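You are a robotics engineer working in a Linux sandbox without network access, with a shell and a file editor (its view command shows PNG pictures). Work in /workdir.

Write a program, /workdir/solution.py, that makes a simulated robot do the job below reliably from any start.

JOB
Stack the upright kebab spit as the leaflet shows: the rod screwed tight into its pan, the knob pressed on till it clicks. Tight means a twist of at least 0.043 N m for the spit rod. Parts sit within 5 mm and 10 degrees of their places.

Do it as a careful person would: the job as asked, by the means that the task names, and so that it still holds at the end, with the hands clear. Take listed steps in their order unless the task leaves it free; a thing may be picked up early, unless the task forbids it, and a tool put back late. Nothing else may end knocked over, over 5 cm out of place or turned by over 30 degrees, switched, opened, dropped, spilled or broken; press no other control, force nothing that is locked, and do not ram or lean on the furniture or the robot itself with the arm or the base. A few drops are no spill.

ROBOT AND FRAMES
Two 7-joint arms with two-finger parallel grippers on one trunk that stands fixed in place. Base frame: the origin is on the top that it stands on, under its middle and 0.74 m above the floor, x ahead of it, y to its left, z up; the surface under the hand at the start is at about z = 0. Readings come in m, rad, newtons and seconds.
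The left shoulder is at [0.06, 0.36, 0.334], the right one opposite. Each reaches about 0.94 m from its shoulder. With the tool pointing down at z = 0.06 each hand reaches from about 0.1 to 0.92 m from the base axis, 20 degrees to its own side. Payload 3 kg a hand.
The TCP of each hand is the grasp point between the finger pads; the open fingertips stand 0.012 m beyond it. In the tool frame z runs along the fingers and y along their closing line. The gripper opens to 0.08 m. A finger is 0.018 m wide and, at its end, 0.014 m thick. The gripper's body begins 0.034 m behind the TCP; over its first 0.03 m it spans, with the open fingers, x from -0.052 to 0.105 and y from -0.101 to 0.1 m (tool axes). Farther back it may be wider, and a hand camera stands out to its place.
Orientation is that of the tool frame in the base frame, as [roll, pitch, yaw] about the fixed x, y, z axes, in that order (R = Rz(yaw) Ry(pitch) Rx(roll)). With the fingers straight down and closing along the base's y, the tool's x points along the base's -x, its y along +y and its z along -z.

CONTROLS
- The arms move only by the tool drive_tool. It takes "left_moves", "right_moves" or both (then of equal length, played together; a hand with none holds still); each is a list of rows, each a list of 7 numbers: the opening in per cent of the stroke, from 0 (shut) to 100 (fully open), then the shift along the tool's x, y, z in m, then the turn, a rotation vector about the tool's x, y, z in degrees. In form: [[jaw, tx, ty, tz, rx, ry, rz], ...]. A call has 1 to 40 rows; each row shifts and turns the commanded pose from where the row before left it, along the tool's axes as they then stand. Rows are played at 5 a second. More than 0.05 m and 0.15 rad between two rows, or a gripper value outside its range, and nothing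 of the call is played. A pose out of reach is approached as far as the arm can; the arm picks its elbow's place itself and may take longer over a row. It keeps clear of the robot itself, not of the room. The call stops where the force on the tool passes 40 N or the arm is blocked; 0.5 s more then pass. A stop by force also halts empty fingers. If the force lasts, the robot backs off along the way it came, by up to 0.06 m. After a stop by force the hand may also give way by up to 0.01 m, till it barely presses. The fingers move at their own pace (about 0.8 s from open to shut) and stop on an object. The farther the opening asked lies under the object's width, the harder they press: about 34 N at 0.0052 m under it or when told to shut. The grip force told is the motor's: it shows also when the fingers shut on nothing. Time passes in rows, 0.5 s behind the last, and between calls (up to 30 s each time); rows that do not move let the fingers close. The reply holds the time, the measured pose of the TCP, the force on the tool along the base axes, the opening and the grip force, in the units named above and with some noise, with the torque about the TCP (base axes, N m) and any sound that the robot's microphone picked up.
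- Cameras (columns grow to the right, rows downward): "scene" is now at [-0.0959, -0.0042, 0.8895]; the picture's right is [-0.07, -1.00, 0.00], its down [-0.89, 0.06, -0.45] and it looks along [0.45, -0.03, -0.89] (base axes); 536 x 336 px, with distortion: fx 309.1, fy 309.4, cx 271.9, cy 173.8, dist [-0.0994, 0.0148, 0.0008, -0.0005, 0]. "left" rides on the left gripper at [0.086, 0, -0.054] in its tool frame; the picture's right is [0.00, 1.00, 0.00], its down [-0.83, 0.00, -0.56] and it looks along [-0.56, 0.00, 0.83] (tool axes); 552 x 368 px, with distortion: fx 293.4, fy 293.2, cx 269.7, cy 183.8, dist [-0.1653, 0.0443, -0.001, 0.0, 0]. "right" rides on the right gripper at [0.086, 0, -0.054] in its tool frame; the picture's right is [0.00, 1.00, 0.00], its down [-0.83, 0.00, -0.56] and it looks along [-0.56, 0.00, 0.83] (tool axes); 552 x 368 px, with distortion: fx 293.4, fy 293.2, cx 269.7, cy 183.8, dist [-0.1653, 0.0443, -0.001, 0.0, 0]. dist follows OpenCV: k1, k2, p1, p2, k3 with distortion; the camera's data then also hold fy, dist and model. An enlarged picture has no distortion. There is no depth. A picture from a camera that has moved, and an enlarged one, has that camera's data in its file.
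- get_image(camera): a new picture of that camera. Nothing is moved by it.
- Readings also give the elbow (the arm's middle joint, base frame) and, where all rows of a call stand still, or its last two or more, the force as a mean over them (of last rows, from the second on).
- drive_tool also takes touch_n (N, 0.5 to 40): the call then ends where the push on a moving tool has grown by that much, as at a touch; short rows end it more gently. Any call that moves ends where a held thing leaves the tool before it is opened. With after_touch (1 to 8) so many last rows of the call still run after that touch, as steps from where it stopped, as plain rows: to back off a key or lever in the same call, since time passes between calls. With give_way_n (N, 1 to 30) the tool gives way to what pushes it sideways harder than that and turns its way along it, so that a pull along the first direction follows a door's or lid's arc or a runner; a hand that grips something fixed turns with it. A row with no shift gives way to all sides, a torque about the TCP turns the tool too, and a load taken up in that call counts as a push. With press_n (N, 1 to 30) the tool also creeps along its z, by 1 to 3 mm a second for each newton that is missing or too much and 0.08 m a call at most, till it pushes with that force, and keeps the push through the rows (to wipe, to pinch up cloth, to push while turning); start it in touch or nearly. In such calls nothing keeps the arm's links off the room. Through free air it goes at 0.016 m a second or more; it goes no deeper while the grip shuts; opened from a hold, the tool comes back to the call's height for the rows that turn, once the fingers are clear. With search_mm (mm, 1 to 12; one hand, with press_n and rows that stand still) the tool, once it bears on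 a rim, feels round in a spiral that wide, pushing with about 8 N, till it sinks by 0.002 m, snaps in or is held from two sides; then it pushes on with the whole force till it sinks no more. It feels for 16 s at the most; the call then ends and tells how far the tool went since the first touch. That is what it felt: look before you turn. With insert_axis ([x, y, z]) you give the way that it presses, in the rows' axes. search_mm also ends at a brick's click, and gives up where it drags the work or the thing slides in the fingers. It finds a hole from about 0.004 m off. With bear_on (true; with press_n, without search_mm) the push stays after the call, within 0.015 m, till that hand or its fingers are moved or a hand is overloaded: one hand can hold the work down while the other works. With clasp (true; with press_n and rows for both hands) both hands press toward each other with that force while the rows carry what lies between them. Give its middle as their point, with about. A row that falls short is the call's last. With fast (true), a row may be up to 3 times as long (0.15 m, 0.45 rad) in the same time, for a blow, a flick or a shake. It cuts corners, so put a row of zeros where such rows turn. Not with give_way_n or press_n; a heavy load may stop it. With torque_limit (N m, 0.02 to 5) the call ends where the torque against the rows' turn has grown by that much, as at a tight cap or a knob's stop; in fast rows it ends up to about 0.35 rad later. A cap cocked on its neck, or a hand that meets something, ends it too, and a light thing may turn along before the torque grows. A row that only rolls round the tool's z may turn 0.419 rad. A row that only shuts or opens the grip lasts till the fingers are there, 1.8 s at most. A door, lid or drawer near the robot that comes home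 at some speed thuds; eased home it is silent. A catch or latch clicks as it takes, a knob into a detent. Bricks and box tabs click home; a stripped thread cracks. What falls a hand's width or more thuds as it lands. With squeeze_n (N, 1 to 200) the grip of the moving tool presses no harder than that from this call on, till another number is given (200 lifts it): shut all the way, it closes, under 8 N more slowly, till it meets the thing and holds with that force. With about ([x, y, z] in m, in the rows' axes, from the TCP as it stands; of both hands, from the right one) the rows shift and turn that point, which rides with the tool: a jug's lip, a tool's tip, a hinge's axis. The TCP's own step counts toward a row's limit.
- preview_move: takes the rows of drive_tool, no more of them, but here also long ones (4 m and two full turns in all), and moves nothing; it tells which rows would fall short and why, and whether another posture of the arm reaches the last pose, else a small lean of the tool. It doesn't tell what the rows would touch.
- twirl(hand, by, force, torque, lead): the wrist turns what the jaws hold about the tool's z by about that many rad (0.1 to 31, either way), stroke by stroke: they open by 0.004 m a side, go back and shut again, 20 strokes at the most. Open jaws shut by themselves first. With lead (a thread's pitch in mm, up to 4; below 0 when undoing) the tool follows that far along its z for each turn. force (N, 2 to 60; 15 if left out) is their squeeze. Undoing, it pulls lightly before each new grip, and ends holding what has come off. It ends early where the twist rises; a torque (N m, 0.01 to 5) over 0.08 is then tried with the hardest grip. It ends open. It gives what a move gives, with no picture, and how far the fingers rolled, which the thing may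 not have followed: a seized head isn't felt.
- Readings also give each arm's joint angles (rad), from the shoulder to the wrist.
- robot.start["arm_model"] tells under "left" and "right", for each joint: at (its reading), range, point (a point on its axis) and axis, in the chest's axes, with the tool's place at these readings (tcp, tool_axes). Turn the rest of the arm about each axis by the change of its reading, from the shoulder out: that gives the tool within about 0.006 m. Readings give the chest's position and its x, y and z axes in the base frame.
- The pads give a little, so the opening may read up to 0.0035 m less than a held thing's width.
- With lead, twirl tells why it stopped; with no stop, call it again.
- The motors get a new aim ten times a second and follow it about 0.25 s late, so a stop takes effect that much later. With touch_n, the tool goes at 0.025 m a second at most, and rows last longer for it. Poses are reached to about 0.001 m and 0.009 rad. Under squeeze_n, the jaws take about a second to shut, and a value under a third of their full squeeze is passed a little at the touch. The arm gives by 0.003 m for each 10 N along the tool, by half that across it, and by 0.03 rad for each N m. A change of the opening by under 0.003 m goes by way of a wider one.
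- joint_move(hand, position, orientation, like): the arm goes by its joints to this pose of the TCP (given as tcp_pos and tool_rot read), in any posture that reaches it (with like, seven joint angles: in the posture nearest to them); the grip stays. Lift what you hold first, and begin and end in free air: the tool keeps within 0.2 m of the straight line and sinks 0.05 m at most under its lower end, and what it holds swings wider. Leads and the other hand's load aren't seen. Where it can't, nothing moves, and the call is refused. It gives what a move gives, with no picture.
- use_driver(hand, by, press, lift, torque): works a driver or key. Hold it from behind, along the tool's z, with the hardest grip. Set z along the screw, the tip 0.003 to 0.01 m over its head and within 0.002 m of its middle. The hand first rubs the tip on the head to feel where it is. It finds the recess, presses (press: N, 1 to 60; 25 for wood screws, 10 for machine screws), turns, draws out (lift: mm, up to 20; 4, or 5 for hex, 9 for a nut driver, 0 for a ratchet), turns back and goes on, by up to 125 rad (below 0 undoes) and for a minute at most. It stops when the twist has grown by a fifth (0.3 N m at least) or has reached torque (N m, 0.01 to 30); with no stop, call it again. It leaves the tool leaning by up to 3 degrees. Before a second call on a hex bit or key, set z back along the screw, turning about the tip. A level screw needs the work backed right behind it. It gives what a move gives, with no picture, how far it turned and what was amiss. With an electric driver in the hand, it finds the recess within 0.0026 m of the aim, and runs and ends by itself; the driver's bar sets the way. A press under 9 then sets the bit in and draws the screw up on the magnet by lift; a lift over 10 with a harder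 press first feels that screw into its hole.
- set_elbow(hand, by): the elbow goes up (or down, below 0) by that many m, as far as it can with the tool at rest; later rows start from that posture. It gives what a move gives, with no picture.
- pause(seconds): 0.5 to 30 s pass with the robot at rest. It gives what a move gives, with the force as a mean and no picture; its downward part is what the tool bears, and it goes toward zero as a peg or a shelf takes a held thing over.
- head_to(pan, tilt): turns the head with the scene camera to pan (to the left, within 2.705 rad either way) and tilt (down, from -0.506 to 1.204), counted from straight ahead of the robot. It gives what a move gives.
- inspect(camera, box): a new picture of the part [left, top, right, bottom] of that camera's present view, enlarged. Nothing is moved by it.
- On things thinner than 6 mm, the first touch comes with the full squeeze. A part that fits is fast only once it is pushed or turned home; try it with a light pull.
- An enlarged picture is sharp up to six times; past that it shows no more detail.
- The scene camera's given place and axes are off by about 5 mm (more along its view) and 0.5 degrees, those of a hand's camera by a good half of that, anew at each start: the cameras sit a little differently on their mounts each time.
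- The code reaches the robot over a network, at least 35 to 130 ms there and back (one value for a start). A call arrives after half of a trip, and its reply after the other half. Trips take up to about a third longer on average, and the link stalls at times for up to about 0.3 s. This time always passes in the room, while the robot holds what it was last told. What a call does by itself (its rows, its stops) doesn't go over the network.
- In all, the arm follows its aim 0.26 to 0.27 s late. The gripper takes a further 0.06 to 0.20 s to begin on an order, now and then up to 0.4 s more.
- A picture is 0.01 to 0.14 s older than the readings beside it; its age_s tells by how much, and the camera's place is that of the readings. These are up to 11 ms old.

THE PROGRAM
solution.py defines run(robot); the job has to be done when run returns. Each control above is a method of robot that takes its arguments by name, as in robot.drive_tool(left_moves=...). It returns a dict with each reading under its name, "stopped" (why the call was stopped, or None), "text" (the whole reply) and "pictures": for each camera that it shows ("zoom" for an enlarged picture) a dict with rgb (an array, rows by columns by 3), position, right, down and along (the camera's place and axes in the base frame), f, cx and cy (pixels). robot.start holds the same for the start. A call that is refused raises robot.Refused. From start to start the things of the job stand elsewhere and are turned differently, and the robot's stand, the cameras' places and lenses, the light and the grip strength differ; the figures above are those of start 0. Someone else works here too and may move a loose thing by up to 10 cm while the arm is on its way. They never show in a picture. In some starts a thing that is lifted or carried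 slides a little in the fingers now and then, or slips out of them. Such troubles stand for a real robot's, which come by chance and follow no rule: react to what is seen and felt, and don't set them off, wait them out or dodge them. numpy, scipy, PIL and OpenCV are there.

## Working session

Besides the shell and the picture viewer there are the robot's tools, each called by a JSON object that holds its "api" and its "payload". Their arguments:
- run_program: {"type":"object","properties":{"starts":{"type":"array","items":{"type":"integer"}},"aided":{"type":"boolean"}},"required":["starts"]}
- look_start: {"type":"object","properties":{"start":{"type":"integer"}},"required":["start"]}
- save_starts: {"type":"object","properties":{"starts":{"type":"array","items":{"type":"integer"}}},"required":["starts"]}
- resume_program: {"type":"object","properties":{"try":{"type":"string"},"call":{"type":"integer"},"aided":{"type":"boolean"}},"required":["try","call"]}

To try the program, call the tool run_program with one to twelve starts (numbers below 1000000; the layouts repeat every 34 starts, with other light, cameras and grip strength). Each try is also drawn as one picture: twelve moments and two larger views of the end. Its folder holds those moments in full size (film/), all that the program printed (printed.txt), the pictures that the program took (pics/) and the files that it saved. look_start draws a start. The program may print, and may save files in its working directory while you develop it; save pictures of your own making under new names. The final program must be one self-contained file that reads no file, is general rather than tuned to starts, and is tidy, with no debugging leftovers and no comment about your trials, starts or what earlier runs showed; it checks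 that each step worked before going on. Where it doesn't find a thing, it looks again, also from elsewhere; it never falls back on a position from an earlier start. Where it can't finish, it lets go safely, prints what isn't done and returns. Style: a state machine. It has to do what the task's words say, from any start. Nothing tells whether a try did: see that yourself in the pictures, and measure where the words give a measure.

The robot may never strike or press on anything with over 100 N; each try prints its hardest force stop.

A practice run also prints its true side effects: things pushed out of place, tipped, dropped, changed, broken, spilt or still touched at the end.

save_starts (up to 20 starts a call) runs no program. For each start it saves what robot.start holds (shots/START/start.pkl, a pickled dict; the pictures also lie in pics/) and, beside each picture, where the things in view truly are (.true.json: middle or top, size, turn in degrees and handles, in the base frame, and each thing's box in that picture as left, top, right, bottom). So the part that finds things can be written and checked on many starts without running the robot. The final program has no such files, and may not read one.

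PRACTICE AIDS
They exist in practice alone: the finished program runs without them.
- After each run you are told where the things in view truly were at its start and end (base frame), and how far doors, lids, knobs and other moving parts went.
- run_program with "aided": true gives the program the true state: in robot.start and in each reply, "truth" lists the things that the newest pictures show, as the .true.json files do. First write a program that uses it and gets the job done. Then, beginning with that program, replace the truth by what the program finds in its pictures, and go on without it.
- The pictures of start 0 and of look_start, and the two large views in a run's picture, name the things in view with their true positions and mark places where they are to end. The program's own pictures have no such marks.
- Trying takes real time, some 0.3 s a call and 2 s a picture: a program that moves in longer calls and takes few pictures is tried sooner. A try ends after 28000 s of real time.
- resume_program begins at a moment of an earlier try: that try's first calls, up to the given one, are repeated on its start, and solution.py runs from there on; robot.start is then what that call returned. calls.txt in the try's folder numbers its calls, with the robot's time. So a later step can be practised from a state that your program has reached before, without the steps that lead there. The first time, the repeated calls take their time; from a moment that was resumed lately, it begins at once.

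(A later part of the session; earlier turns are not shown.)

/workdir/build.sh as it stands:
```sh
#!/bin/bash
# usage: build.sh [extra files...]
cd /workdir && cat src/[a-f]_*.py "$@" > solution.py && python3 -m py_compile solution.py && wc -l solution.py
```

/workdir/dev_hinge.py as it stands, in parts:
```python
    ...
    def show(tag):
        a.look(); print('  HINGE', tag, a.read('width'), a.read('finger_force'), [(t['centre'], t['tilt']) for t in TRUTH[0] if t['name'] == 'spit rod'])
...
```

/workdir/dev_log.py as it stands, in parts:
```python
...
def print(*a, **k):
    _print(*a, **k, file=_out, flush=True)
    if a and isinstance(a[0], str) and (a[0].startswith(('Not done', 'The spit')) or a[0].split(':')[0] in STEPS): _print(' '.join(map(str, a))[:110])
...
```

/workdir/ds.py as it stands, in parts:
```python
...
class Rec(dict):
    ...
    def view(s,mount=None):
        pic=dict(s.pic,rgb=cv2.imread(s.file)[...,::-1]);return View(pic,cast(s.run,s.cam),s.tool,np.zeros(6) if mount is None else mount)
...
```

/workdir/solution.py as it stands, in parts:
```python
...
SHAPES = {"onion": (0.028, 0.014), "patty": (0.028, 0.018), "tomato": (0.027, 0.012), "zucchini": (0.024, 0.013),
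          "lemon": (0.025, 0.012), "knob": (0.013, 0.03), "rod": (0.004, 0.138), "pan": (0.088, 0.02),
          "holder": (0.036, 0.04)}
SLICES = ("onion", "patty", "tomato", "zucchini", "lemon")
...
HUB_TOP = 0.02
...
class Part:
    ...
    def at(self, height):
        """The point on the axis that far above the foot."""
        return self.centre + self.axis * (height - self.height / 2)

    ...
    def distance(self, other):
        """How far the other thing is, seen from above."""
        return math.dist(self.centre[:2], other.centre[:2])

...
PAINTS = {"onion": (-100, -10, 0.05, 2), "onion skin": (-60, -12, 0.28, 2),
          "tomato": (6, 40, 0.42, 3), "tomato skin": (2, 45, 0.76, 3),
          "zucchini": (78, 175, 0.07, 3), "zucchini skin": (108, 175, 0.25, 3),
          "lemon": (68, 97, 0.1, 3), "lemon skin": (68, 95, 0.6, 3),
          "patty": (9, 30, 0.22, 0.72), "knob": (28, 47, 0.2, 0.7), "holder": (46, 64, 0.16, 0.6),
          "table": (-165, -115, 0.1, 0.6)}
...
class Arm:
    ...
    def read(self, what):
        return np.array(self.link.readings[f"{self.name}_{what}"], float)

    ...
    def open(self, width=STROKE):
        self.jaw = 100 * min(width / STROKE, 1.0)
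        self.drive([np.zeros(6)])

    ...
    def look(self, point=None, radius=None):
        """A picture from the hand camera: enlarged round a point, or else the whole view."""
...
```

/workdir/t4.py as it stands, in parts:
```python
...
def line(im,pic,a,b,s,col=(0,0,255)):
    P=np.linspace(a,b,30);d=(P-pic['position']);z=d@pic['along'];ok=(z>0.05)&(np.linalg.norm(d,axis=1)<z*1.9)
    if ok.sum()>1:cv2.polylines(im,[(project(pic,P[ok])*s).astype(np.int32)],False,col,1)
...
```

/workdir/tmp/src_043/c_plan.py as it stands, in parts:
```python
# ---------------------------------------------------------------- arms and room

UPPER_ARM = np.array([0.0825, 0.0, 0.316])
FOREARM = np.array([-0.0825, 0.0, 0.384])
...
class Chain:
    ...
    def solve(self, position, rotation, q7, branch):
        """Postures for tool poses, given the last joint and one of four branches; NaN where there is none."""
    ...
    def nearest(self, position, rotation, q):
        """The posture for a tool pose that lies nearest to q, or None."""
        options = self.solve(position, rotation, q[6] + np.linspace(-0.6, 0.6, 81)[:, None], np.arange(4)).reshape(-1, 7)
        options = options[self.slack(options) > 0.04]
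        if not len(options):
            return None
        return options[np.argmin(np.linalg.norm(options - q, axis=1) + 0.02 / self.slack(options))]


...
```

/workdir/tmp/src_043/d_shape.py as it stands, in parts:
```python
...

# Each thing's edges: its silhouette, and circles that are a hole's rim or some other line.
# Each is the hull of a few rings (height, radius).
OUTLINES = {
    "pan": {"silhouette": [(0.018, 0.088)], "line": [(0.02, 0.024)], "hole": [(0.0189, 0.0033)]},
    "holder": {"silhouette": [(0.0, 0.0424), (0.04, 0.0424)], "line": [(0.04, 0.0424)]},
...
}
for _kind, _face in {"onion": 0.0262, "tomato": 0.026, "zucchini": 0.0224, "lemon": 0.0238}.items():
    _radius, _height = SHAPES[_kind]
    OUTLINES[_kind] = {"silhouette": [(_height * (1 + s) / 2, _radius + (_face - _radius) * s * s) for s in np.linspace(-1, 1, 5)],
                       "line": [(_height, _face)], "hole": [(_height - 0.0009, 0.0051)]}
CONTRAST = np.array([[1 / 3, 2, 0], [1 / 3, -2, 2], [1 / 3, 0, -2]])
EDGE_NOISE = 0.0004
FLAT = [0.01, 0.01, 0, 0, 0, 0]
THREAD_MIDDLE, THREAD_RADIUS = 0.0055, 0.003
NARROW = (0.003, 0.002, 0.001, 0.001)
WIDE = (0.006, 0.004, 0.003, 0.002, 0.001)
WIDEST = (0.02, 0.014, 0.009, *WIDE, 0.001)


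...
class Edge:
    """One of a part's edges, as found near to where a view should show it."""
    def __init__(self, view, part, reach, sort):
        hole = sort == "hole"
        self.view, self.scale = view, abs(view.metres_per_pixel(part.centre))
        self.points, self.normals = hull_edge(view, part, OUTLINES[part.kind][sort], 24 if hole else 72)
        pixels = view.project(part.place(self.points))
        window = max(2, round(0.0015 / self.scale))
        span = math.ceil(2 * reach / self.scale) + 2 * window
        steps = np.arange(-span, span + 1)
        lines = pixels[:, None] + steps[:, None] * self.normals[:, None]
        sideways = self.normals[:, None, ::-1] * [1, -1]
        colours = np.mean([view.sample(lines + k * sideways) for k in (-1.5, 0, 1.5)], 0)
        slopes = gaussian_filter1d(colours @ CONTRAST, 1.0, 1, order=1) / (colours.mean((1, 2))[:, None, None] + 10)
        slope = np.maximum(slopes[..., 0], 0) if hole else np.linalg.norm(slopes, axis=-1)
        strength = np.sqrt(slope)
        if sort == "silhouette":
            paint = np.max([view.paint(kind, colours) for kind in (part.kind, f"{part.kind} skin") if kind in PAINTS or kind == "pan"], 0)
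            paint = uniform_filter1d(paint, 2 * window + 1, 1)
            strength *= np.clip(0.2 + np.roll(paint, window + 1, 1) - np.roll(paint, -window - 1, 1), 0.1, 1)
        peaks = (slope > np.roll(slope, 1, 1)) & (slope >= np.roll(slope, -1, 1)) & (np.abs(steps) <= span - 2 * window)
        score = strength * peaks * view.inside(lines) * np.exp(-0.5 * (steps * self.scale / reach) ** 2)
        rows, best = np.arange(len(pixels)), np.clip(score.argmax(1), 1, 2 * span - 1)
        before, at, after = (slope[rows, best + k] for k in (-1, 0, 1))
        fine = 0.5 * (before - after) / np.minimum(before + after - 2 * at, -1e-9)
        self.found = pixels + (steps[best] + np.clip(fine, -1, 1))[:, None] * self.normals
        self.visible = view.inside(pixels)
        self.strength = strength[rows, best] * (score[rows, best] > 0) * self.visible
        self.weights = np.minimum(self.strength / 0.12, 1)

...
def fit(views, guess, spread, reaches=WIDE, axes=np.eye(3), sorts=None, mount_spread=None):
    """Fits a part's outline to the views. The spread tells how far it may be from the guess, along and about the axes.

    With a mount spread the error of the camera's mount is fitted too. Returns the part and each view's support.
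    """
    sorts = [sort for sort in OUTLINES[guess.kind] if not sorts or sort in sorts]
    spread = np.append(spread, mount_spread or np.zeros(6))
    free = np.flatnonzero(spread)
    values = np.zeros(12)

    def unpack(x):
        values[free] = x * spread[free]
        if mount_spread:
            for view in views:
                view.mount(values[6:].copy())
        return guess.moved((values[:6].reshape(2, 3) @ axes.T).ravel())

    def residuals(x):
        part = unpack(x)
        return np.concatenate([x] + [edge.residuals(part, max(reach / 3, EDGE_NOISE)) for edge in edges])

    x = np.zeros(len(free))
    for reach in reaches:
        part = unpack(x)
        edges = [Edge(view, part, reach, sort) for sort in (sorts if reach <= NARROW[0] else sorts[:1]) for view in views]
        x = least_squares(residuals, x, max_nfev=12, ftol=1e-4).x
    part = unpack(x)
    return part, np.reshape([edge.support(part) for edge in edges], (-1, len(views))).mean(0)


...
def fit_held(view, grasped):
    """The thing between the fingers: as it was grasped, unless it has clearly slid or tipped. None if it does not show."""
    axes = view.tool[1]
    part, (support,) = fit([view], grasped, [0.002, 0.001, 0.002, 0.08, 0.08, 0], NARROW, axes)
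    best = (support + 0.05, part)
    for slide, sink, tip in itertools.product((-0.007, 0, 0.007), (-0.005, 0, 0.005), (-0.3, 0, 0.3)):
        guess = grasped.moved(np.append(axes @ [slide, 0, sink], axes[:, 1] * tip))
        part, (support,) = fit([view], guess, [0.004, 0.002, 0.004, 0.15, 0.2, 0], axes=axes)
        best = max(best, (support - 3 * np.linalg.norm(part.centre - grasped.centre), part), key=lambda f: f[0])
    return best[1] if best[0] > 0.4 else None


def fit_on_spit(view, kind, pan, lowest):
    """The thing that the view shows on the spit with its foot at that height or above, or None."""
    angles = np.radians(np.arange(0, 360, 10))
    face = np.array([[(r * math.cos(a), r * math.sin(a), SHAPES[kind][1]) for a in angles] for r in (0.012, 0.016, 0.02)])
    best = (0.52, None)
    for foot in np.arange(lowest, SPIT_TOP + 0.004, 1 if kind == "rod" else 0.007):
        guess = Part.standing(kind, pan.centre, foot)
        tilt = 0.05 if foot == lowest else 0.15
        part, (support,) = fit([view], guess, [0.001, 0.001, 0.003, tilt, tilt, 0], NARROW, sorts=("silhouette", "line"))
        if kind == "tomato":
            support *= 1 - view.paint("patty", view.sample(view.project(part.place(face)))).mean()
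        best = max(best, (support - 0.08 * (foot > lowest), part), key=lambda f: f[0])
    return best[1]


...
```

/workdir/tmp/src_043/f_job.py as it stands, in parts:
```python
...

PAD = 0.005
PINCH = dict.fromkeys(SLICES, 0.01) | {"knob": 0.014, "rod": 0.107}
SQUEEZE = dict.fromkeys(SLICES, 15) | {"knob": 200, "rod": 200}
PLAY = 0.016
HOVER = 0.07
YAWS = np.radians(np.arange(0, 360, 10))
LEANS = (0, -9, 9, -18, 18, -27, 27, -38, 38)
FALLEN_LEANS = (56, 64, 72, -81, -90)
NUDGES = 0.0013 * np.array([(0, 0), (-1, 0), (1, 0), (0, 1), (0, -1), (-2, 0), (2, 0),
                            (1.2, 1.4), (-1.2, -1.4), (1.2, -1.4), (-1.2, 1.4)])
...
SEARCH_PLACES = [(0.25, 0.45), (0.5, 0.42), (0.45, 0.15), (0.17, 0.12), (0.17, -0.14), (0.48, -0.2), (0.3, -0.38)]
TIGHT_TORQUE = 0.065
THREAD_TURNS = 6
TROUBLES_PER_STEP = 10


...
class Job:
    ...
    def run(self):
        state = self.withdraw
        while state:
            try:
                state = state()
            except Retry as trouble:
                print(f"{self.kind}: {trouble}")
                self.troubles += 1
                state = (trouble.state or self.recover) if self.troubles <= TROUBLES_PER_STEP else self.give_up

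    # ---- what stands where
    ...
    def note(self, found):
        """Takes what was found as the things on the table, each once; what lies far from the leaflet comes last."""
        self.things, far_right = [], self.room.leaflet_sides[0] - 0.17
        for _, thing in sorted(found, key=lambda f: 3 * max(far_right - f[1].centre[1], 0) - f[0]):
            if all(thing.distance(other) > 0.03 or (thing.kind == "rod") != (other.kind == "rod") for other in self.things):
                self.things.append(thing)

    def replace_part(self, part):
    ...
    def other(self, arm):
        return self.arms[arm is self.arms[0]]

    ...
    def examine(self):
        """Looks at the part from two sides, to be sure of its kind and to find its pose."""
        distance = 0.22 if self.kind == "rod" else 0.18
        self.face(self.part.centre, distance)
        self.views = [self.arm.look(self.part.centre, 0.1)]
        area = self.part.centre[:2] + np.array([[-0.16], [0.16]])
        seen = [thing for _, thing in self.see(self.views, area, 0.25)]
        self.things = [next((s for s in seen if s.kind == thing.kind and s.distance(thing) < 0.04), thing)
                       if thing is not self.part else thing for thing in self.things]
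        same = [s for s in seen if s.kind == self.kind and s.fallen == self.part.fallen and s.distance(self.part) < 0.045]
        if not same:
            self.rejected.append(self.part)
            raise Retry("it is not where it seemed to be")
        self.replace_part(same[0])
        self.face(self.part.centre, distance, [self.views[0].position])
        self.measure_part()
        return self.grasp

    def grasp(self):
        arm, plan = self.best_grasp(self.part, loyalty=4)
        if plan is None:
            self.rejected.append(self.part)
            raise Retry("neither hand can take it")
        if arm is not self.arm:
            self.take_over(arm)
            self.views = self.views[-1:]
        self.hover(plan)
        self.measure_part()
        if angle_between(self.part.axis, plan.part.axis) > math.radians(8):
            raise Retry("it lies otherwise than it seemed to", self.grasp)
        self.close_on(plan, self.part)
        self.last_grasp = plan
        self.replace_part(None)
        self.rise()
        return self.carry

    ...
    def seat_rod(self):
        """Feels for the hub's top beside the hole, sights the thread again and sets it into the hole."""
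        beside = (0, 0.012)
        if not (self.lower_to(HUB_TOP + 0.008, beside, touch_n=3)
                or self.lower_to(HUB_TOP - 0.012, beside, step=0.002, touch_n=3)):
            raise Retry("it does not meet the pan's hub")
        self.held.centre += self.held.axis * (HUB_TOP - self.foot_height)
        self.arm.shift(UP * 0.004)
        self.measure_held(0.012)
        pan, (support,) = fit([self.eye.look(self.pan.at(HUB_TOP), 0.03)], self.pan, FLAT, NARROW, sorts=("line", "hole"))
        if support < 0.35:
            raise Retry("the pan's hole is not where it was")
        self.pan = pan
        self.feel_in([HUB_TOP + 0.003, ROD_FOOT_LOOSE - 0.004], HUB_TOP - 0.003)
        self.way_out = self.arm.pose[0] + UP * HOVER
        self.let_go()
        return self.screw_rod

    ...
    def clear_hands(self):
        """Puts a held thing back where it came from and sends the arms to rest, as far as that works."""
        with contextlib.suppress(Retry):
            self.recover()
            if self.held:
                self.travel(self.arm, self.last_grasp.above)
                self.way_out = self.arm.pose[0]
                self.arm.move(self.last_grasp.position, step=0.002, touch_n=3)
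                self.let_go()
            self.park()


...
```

```bash
cd /workdir && python3 - <<'EOF'
import re
def sub(path, old, new):
    s = open(path).read()
    assert s.count(old) == 1, (path, old, s.count(old))
    open(path, "w").write(s.replace(old, new))

sub("src/c_plan.py", '''        options = self.solve(position, rotation, q[6] + np.linspace(-0.6, 0.6, 81)[:, None], np.arange(4)).reshape(-1, 7)
''', '''        q7 = q[6] + np.linspace(-0.6, 0.6, 81)
        options = self.solve(position, rotation, q7[:, None], np.arange(4)).reshape(-1, 7)
''')
sub("src/c_plan.py", "# ---------------------------------------------------------------- arms and room", "\n\n# ---------------------------------------------------------------- arms and room")

sub("src/d_shape.py", '''# Each thing's edges: its silhouette, and circles that are a hole's rim or some other line.
# Each is the hull of a few rings (height, radius).
OUTLINES = {
''', '''def slice_outline(kind, face):
    """The edges of a slice with a bulging side and a flat face of that radius."""
    radius, height = SHAPES[kind]
    return {"silhouette": [(height * (1 + s) / 2, radius + (face - radius) * s * s) for s in np.linspace(-1, 1, 5)],
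            "line": [(height, face)], "hole": [(height - 0.0009, 0.0051)]}


# Each thing's edges: its silhouette, and circles that are a hole's rim or some other line.
# Each is the hull of a few rings (height, radius).
OUTLINES = {
''')
sub("src/d_shape.py", '''}
for _kind, _face in {"onion": 0.0262, "tomato": 0.026, "zucchini": 0.0224, "lemon": 0.0238}.items():
    _radius, _height = SHAPES[_kind]
    OUTLINES[_kind] = {"silhouette": [(_height * (1 + s) / 2, _radius + (_face - _radius) * s * s) for s in np.linspace(-1, 1, 5)],
                       "line": [(_height, _face)], "hole": [(_height - 0.0009, 0.0051)]}
''', '''    "onion": slice_outline("onion", 0.0262),
    "tomato": slice_outline("tomato", 0.026),
    "zucchini": slice_outline("zucchini", 0.0224),
    "lemon": slice_outline("lemon", 0.0238),
}
''')
sub("src/d_shape.py", '''FLAT = [0.01, 0.01, 0, 0, 0, 0]
THREAD_MIDDLE, THREAD_RADIUS = 0.0055, 0.003
NARROW''', '''THREAD_MIDDLE, THREAD_RADIUS = 0.0055, 0.003
# The spread of a thing that can only slide on the table.
FLAT = [0.01, 0.01, 0, 0, 0, 0]
# How far from the outline its edges are looked for, in each round of a fit.
NARROW''')
sub("src/d_shape.py", '''            paint = np.max([view.paint(kind, colours) for kind in (part.kind, f"{part.kind} skin") if kind in PAINTS or kind == "pan"], 0)
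            paint = uniform_filter1d(paint, 2 * window + 1, 1)
''', '''            surfaces = [kind for kind in (part.kind, f"{part.kind} skin") if kind in PAINTS or kind == "pan"]
            paint = uniform_filter1d(np.max([view.paint(kind, colours) for kind in surfaces], 0), 2 * window + 1, 1)
''')
sub("src/d_shape.py", '''        edges = [Edge(view, part, reach, sort) for sort in (sorts if reach <= NARROW[0] else sorts[:1]) for view in views]
''', '''        used = sorts if reach <= NARROW[0] else sorts[:1]
        edges = [Edge(view, part, reach, sort) for sort in used for view in views]
''')
sub("src/d_shape.py", '''    """The thing between the fingers: as it was grasped, unless it has clearly slid or tipped. None if it does not show."""
''', '''    """The thing between the fingers: as it was grasped, unless it has clearly slid or tipped. None if it is unseen."""
''')
sub("src/d_shape.py", '''    face = np.array([[(r * math.cos(a), r * math.sin(a), SHAPES[kind][1]) for a in angles] for r in (0.012, 0.016, 0.02)])
''', '''    face = np.array([[(r * math.cos(a), r * math.sin(a), SHAPES[kind][1]) for a in angles]
                     for r in (0.012, 0.016, 0.02)])
''')
sub("src/d_shape.py", '''        part, (support,) = fit([view], guess, [0.001, 0.001, 0.003, tilt, tilt, 0], NARROW, sorts=("silhouette", "line"))
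''', '''        spread = [0.001, 0.001, 0.003, tilt, tilt, 0]
        part, (support,) = fit([view], guess, spread, NARROW, sorts=("silhouette", "line"))
''')

sub("src/f_job.py", '''            if all(thing.distance(other) > 0.03 or (thing.kind == "rod") != (other.kind == "rod") for other in self.things):
                self.things.append(thing)
''', '''            rivals = [other for other in self.things if (other.kind == "rod") == (thing.kind == "rod")]
            if all(thing.distance(other) > 0.03 for other in rivals):
                self.things.append(thing)
''')
sub("src/f_job.py", '''        same = [s for s in seen if s.kind == self.kind and s.fallen == self.part.fallen and s.distance(self.part) < 0.045]
''', '''        same = [s for s in seen
                if s.kind == self.kind and s.fallen == self.part.fallen and s.distance(self.part) < 0.045]
''')
sub("src/f_job.py", '''        pan, (support,) = fit([self.eye.look(self.pan.at(HUB_TOP), 0.03)], self.pan, FLAT, NARROW, sorts=("line", "hole"))
''', '''        view = self.eye.look(self.pan.at(HUB_TOP), 0.03)
        pan, (support,) = fit([view], self.pan, FLAT, NARROW, sorts=("line", "hole"))
''')
sub("src/f_job.py", '''PAD = 0.005
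PINCH = dict.fromkeys(SLICES, 0.01) | {"knob": 0.014, "rod": 0.107}
SQUEEZE = dict.fromkeys(SLICES, 15) | {"knob": 200, "rod": 200}
PLAY = 0.016
HOVER = 0.07
YAWS = np.radians(np.arange(0, 360, 10))
LEANS = (0, -9, 9, -18, 18, -27, 27, -38, 38)
FALLEN_LEANS = (56, 64, 72, -81, -90)
NUDGES =''', '''# How far above its foot each thing is pinched, and how hard.
PINCH = dict.fromkeys(SLICES, 0.01) | {"knob": 0.014, "rod": 0.107}
SQUEEZE = dict.fromkeys(SLICES, 15) | {"knob": 200, "rod": 200}
PAD = 0.005    # the pinch lies this far beyond the TCP
PLAY = 0.016   # the fingers open this much wider than the thing
HOVER = 0.07
# The tool's turns that are tried: about the thing's axis, and away from it (degrees).
YAWS = np.radians(np.arange(0, 360, 10))
LEANS = (0, -9, 9, -18, 18, -27, 27, -38, 38)
FALLEN_LEANS = (56, 64, 72, -81, -90)
# The side steps that feel for a hole.
NUDGES =''')
sub("src/f_job.py", '''TIGHT_TORQUE = 0.065
THREAD_TURNS = 6
TROUBLES_PER_STEP = 10
''', '''TIGHT_TORQUE = 1.5 * 0.043
THREAD_TURNS = 6
# A step is tried again where it fails or where its pictures make no sense, up to so many times.
TROUBLES = (Retry, ValueError, IndexError, cv2.error)
TROUBLES_PER_STEP = 14
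''')
sub("src/f_job.py", '''            except Retry as trouble:
                print(f"{self.kind}: {trouble}")
                self.troubles += 1
                state = (trouble.state or self.recover) if self.troubles <= TROUBLES_PER_STEP else self.give_up
''', '''            except TROUBLES as trouble:
                print(f"{self.kind}: {trouble}")
                self.troubles += 1
                again = getattr(trouble, "state", None) or self.recover
                state = again if self.troubles <= TROUBLES_PER_STEP else self.give_up
''')
sub("src/f_job.py", "contextlib.suppress(Retry)", "contextlib.suppress(*TROUBLES)")
sub("src/f_job.py", '''    def grasp(self):
        arm, plan''', '''    def grasp(self):
        """Measures the part once more from right above it, takes it and lifts it."""
        arm, plan''')
EOF
awk 'length>120 {print FILENAME": "FNR": "length}' src/*.py; ./build.sh; cat dev_log.py | head -80
python3 - <<'EOF'
import ast, collections
src=open('/workdir/solution.py').read()
t=ast.parse(src)
defs=[]
for n in ast.walk(t):
    if isinstance(n,(ast.FunctionDef,ast.ClassDef)): defs.append(n.name)
for n in t.body:
    if isinstance(n,ast.Assign):
        for x in ast.walk(n.targets[0]):
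            if isinstance(x,ast.Name): defs.append(x.id)
    if isinstance(n,(ast.Import,ast.ImportFrom)):
        defs += [a.asname or a.name for a in n.names]
use=collections.Counter()
store=set()
for n in ast.walk(t):
    if isinstance(n,ast.Name) and isinstance(n.ctx,ast.Load): use[n.id]+=1
    if isinstance(n,ast.Attribute):
        if isinstance(n.ctx,ast.Load): use[n.attr]+=1
        else: store.add(n.attr)
print("unused:",[d for d in defs if not use[d]], [a for a in store if not use[a]])
for f in ast.walk(t):
    if isinstance(f,ast.FunctionDef):
        loads={n.id for n in ast.walk(f) if isinstance(n,ast.Name) and isinstance(n.ctx,ast.Load)}
        st={n.id for n in ast.walk(f) if isinstance(n,ast.Name) and isinstance(n.ctx,ast.Store)}|{a.arg for a in f.args.args}
        u=st-loads-{"_","self"}
        if u: print(f.name,u)
EOF
```

```text
1618 solution.py


# ---- development harness (not part of the final program)
import pickle, sys, time
np.set_printoptions(precision=4, suppress=True, linewidth=190)
LOG = []; JOB = [None]; TRUTH = [[]]; STATE = ['']
NAMES = {'spit drip pan': 'pan', 'onion slice': 'onion', 'kefta patty': 'patty', 'tomato slice': 'tomato', 'zucchini slice': 'zucchini',
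         'lemon slice': 'lemon', 'spit rod': 'rod', 'spit knob': 'knob', 'rod holder': 'holder'}
_out = open('log.txt', 'w'); _print = print
def print(*a, **k):
    _print(*a, **k, file=_out, flush=True)
    if a and isinstance(a[0], str) and (a[0].startswith(('Not done', 'The spit')) or a[0].split(':')[0] in STEPS): _print(' '.join(map(str, a))[:110])
_call = Link.call
def _logged(self, control, **arguments):
    try: reply = _call(self, control, **arguments)
    except Retry as e:
        print('    REFUSED', STATE[0], e, arguments.get('position')); raise
    job = JOB[0]
    if 'truth' in reply: TRUTH[0] = reply['truth']
    if reply.get('pictures'):
        cam = arguments['camera']; pic = list(reply['pictures'].values())[0]
        arm = {a.name: a for a in job.arms}.get(cam)
        LOG.append(dict(state=STATE[0], kind=job.kind, step=job.step, cam=cam, control=control, pic={k: v for k, v in pic.items() if k != 'rgb'},
                        tool=arm and arm.pose, width=arm and float(arm.read('width')), truth=reply.get('truth'), mount=arm and arm.mount_error,
                        part=job.part and (job.part.centre, job.part.axis), held=job.held and (job.held.centre, job.held.axis), pan=job.pan and job.pan.centre))
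    extra = [l for l in reply['text'].split('\n') if not l.startswith(('left_', 'right_', 'chest', 'head pan', 'clock', 'truth', 'stops so far', 'hardest press', 'stopped')) and 'joints allow' not in l and l.strip()]
    if not reply.get('pictures') and (reply.get('stopped') or extra):
        a = job.arm
        print(f"    [{STATE[0]}] {control} t={reply['clock']} p={a.pose[0]} F={a.read('force')} w={a.read('width')}", f'foot={job.foot_height:.4f} {((job.held.out_of(*a.pose).at(0) - job.pan.centre)[:2] * 1000).round(1)}' if job.held else '', (reply.get('stopped') or '').split('; the commanded')[0].replace('the force on the tool changed by as much as was asked', 'TOUCH')[:140], [e[:140] for e in extra])
    return reply
Link.call = _logged
def _wrap(name):
    f = getattr(Job, name)
    def g(self, *a, **k):
        STATE[0] = name; t0 = time.process_time()
        try: return f(self, *a, **k)
        finally:
            if name in ('survey', 'search', 'calibrate', 'screw_rod', 'verify', 'recover', 'finish') or time.process_time() - t0 > 8: print(f"{self.link.readings['clock']:.0f}s {name} {self.kind} {self.arm.name} pics={len(LOG)} cpu={time.process_time() - t0:.1f}")
    setattr(Job, name, g)
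for _n in 'withdraw survey search calibrate choose examine grasp lift raise_rod carry seat_rod screw_rod thread_slice set_knob press_knob verify recover put_down finish give_up'.split():
    if hasattr(Job, _n): _wrap(_n)
def _true(kind, near):
    c = [t for t in TRUTH[0] if NAMES.get(t['name']) == kind]
    if not c: return ''
    t = min(c, key=lambda t: np.linalg.norm(np.subtract(t['centre'], near)))
    return f"err {((near - t['centre']) * 1000).round(1)} tilt {t['tilt']}"
def _spy(name, show):
    f = globals()[name]
    def g(*a, **k):
        r = f(*a, **k); print('      ' + name, show(r, *a)); return r
    globals()[name] = g
_fit = fit; LAST = [None]
def fit(*a, **k):
    r = _fit(*a, **k); r[0].support = r[1].round(2); return r
def _tilt(p): return round(math.degrees(angle_between(p.axis, UP)), 1)
_spy('fit_loose', lambda r, v, g: f"{g.kind} {r[0].centre} tilt {_tilt(r[0])} s={r[1].round(2)} {_true(g.kind, r[0].centre)}")
_spy('fit_pan', lambda r, v, g, s: r and f"{STATE[0]} d={((r.centre - g.centre)[:2] * 1000).round(1)} s={r.support} {_true('pan', r.centre)}")
_spy('fit_held', lambda r, v, g: r and f"d={(v.tool[1].T @ (r.at(0) - g.at(0)) * 1000).round(1)} tip={np.degrees(v.tool[1].T @ (r.axis - g.axis))[:2].round(1)} s={r.support} {_true(g.kind, r.centre)}")
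_spy('fit_held_rod', lambda r, v, g, f, reach: r and f"d={(v.tool[1].T @ (r.at(0) - g.at(0)) * 1000).round(1)} {_true(g.kind, r.centre)}")
_spy('fit_on_spit', lambda r, v, k, p, low: r and f"dz={(r.at(0)[2] - low) * 1000:.1f} s={r.support} {_true(k, r.centre)}")
_hover = Job.hover
def _hover_logged(self, plan):
    print(f"  HOVER {plan.part.kind} {self.arm.name} lean={math.degrees(math.asin(plan.rotation[2, 0])):.0f} cost={plan.cost:.1f} z={plan.position[2] - plan.part.at(0)[2]:.4f}"); return _hover(self, plan)
Job.hover = _hover_logged
_note = Job.note
def _note_logged(self, found):
    print('  THINGS', ' '.join(f"{t.kind[:3]} {s:.2f} {t.centre[:2].round(2)}" for s, t in found if t.kind != 'knob' or s > .72)); return _note(self, found)
Job.note = _note_logged
_feel = Job.feel_in
def _feel_logged(self, *a):
    r = _feel(self, *a); print('  IN', self.kind, (r * 1000).round(1), f'foot {self.foot_height:.4f}', ((self.held.out_of(*self.arm.pose).at(0) - self.pan.centre)[:2] * 1000).round(1)); return r
Job.feel_in = _feel_logged
def run(robot):
    JOB[0] = Job(robot); TRUTH[0] = robot.start.get('truth', [])
    try: JOB[0].run()
    finally: pickle.dump(LOG, open('log.pkl', 'wb'))
unused: [] []
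```

```bash
cd /workdir && ./build.sh dev_log.py && cp -r src tmp/src_044
```

```text
1694 solution.py
```

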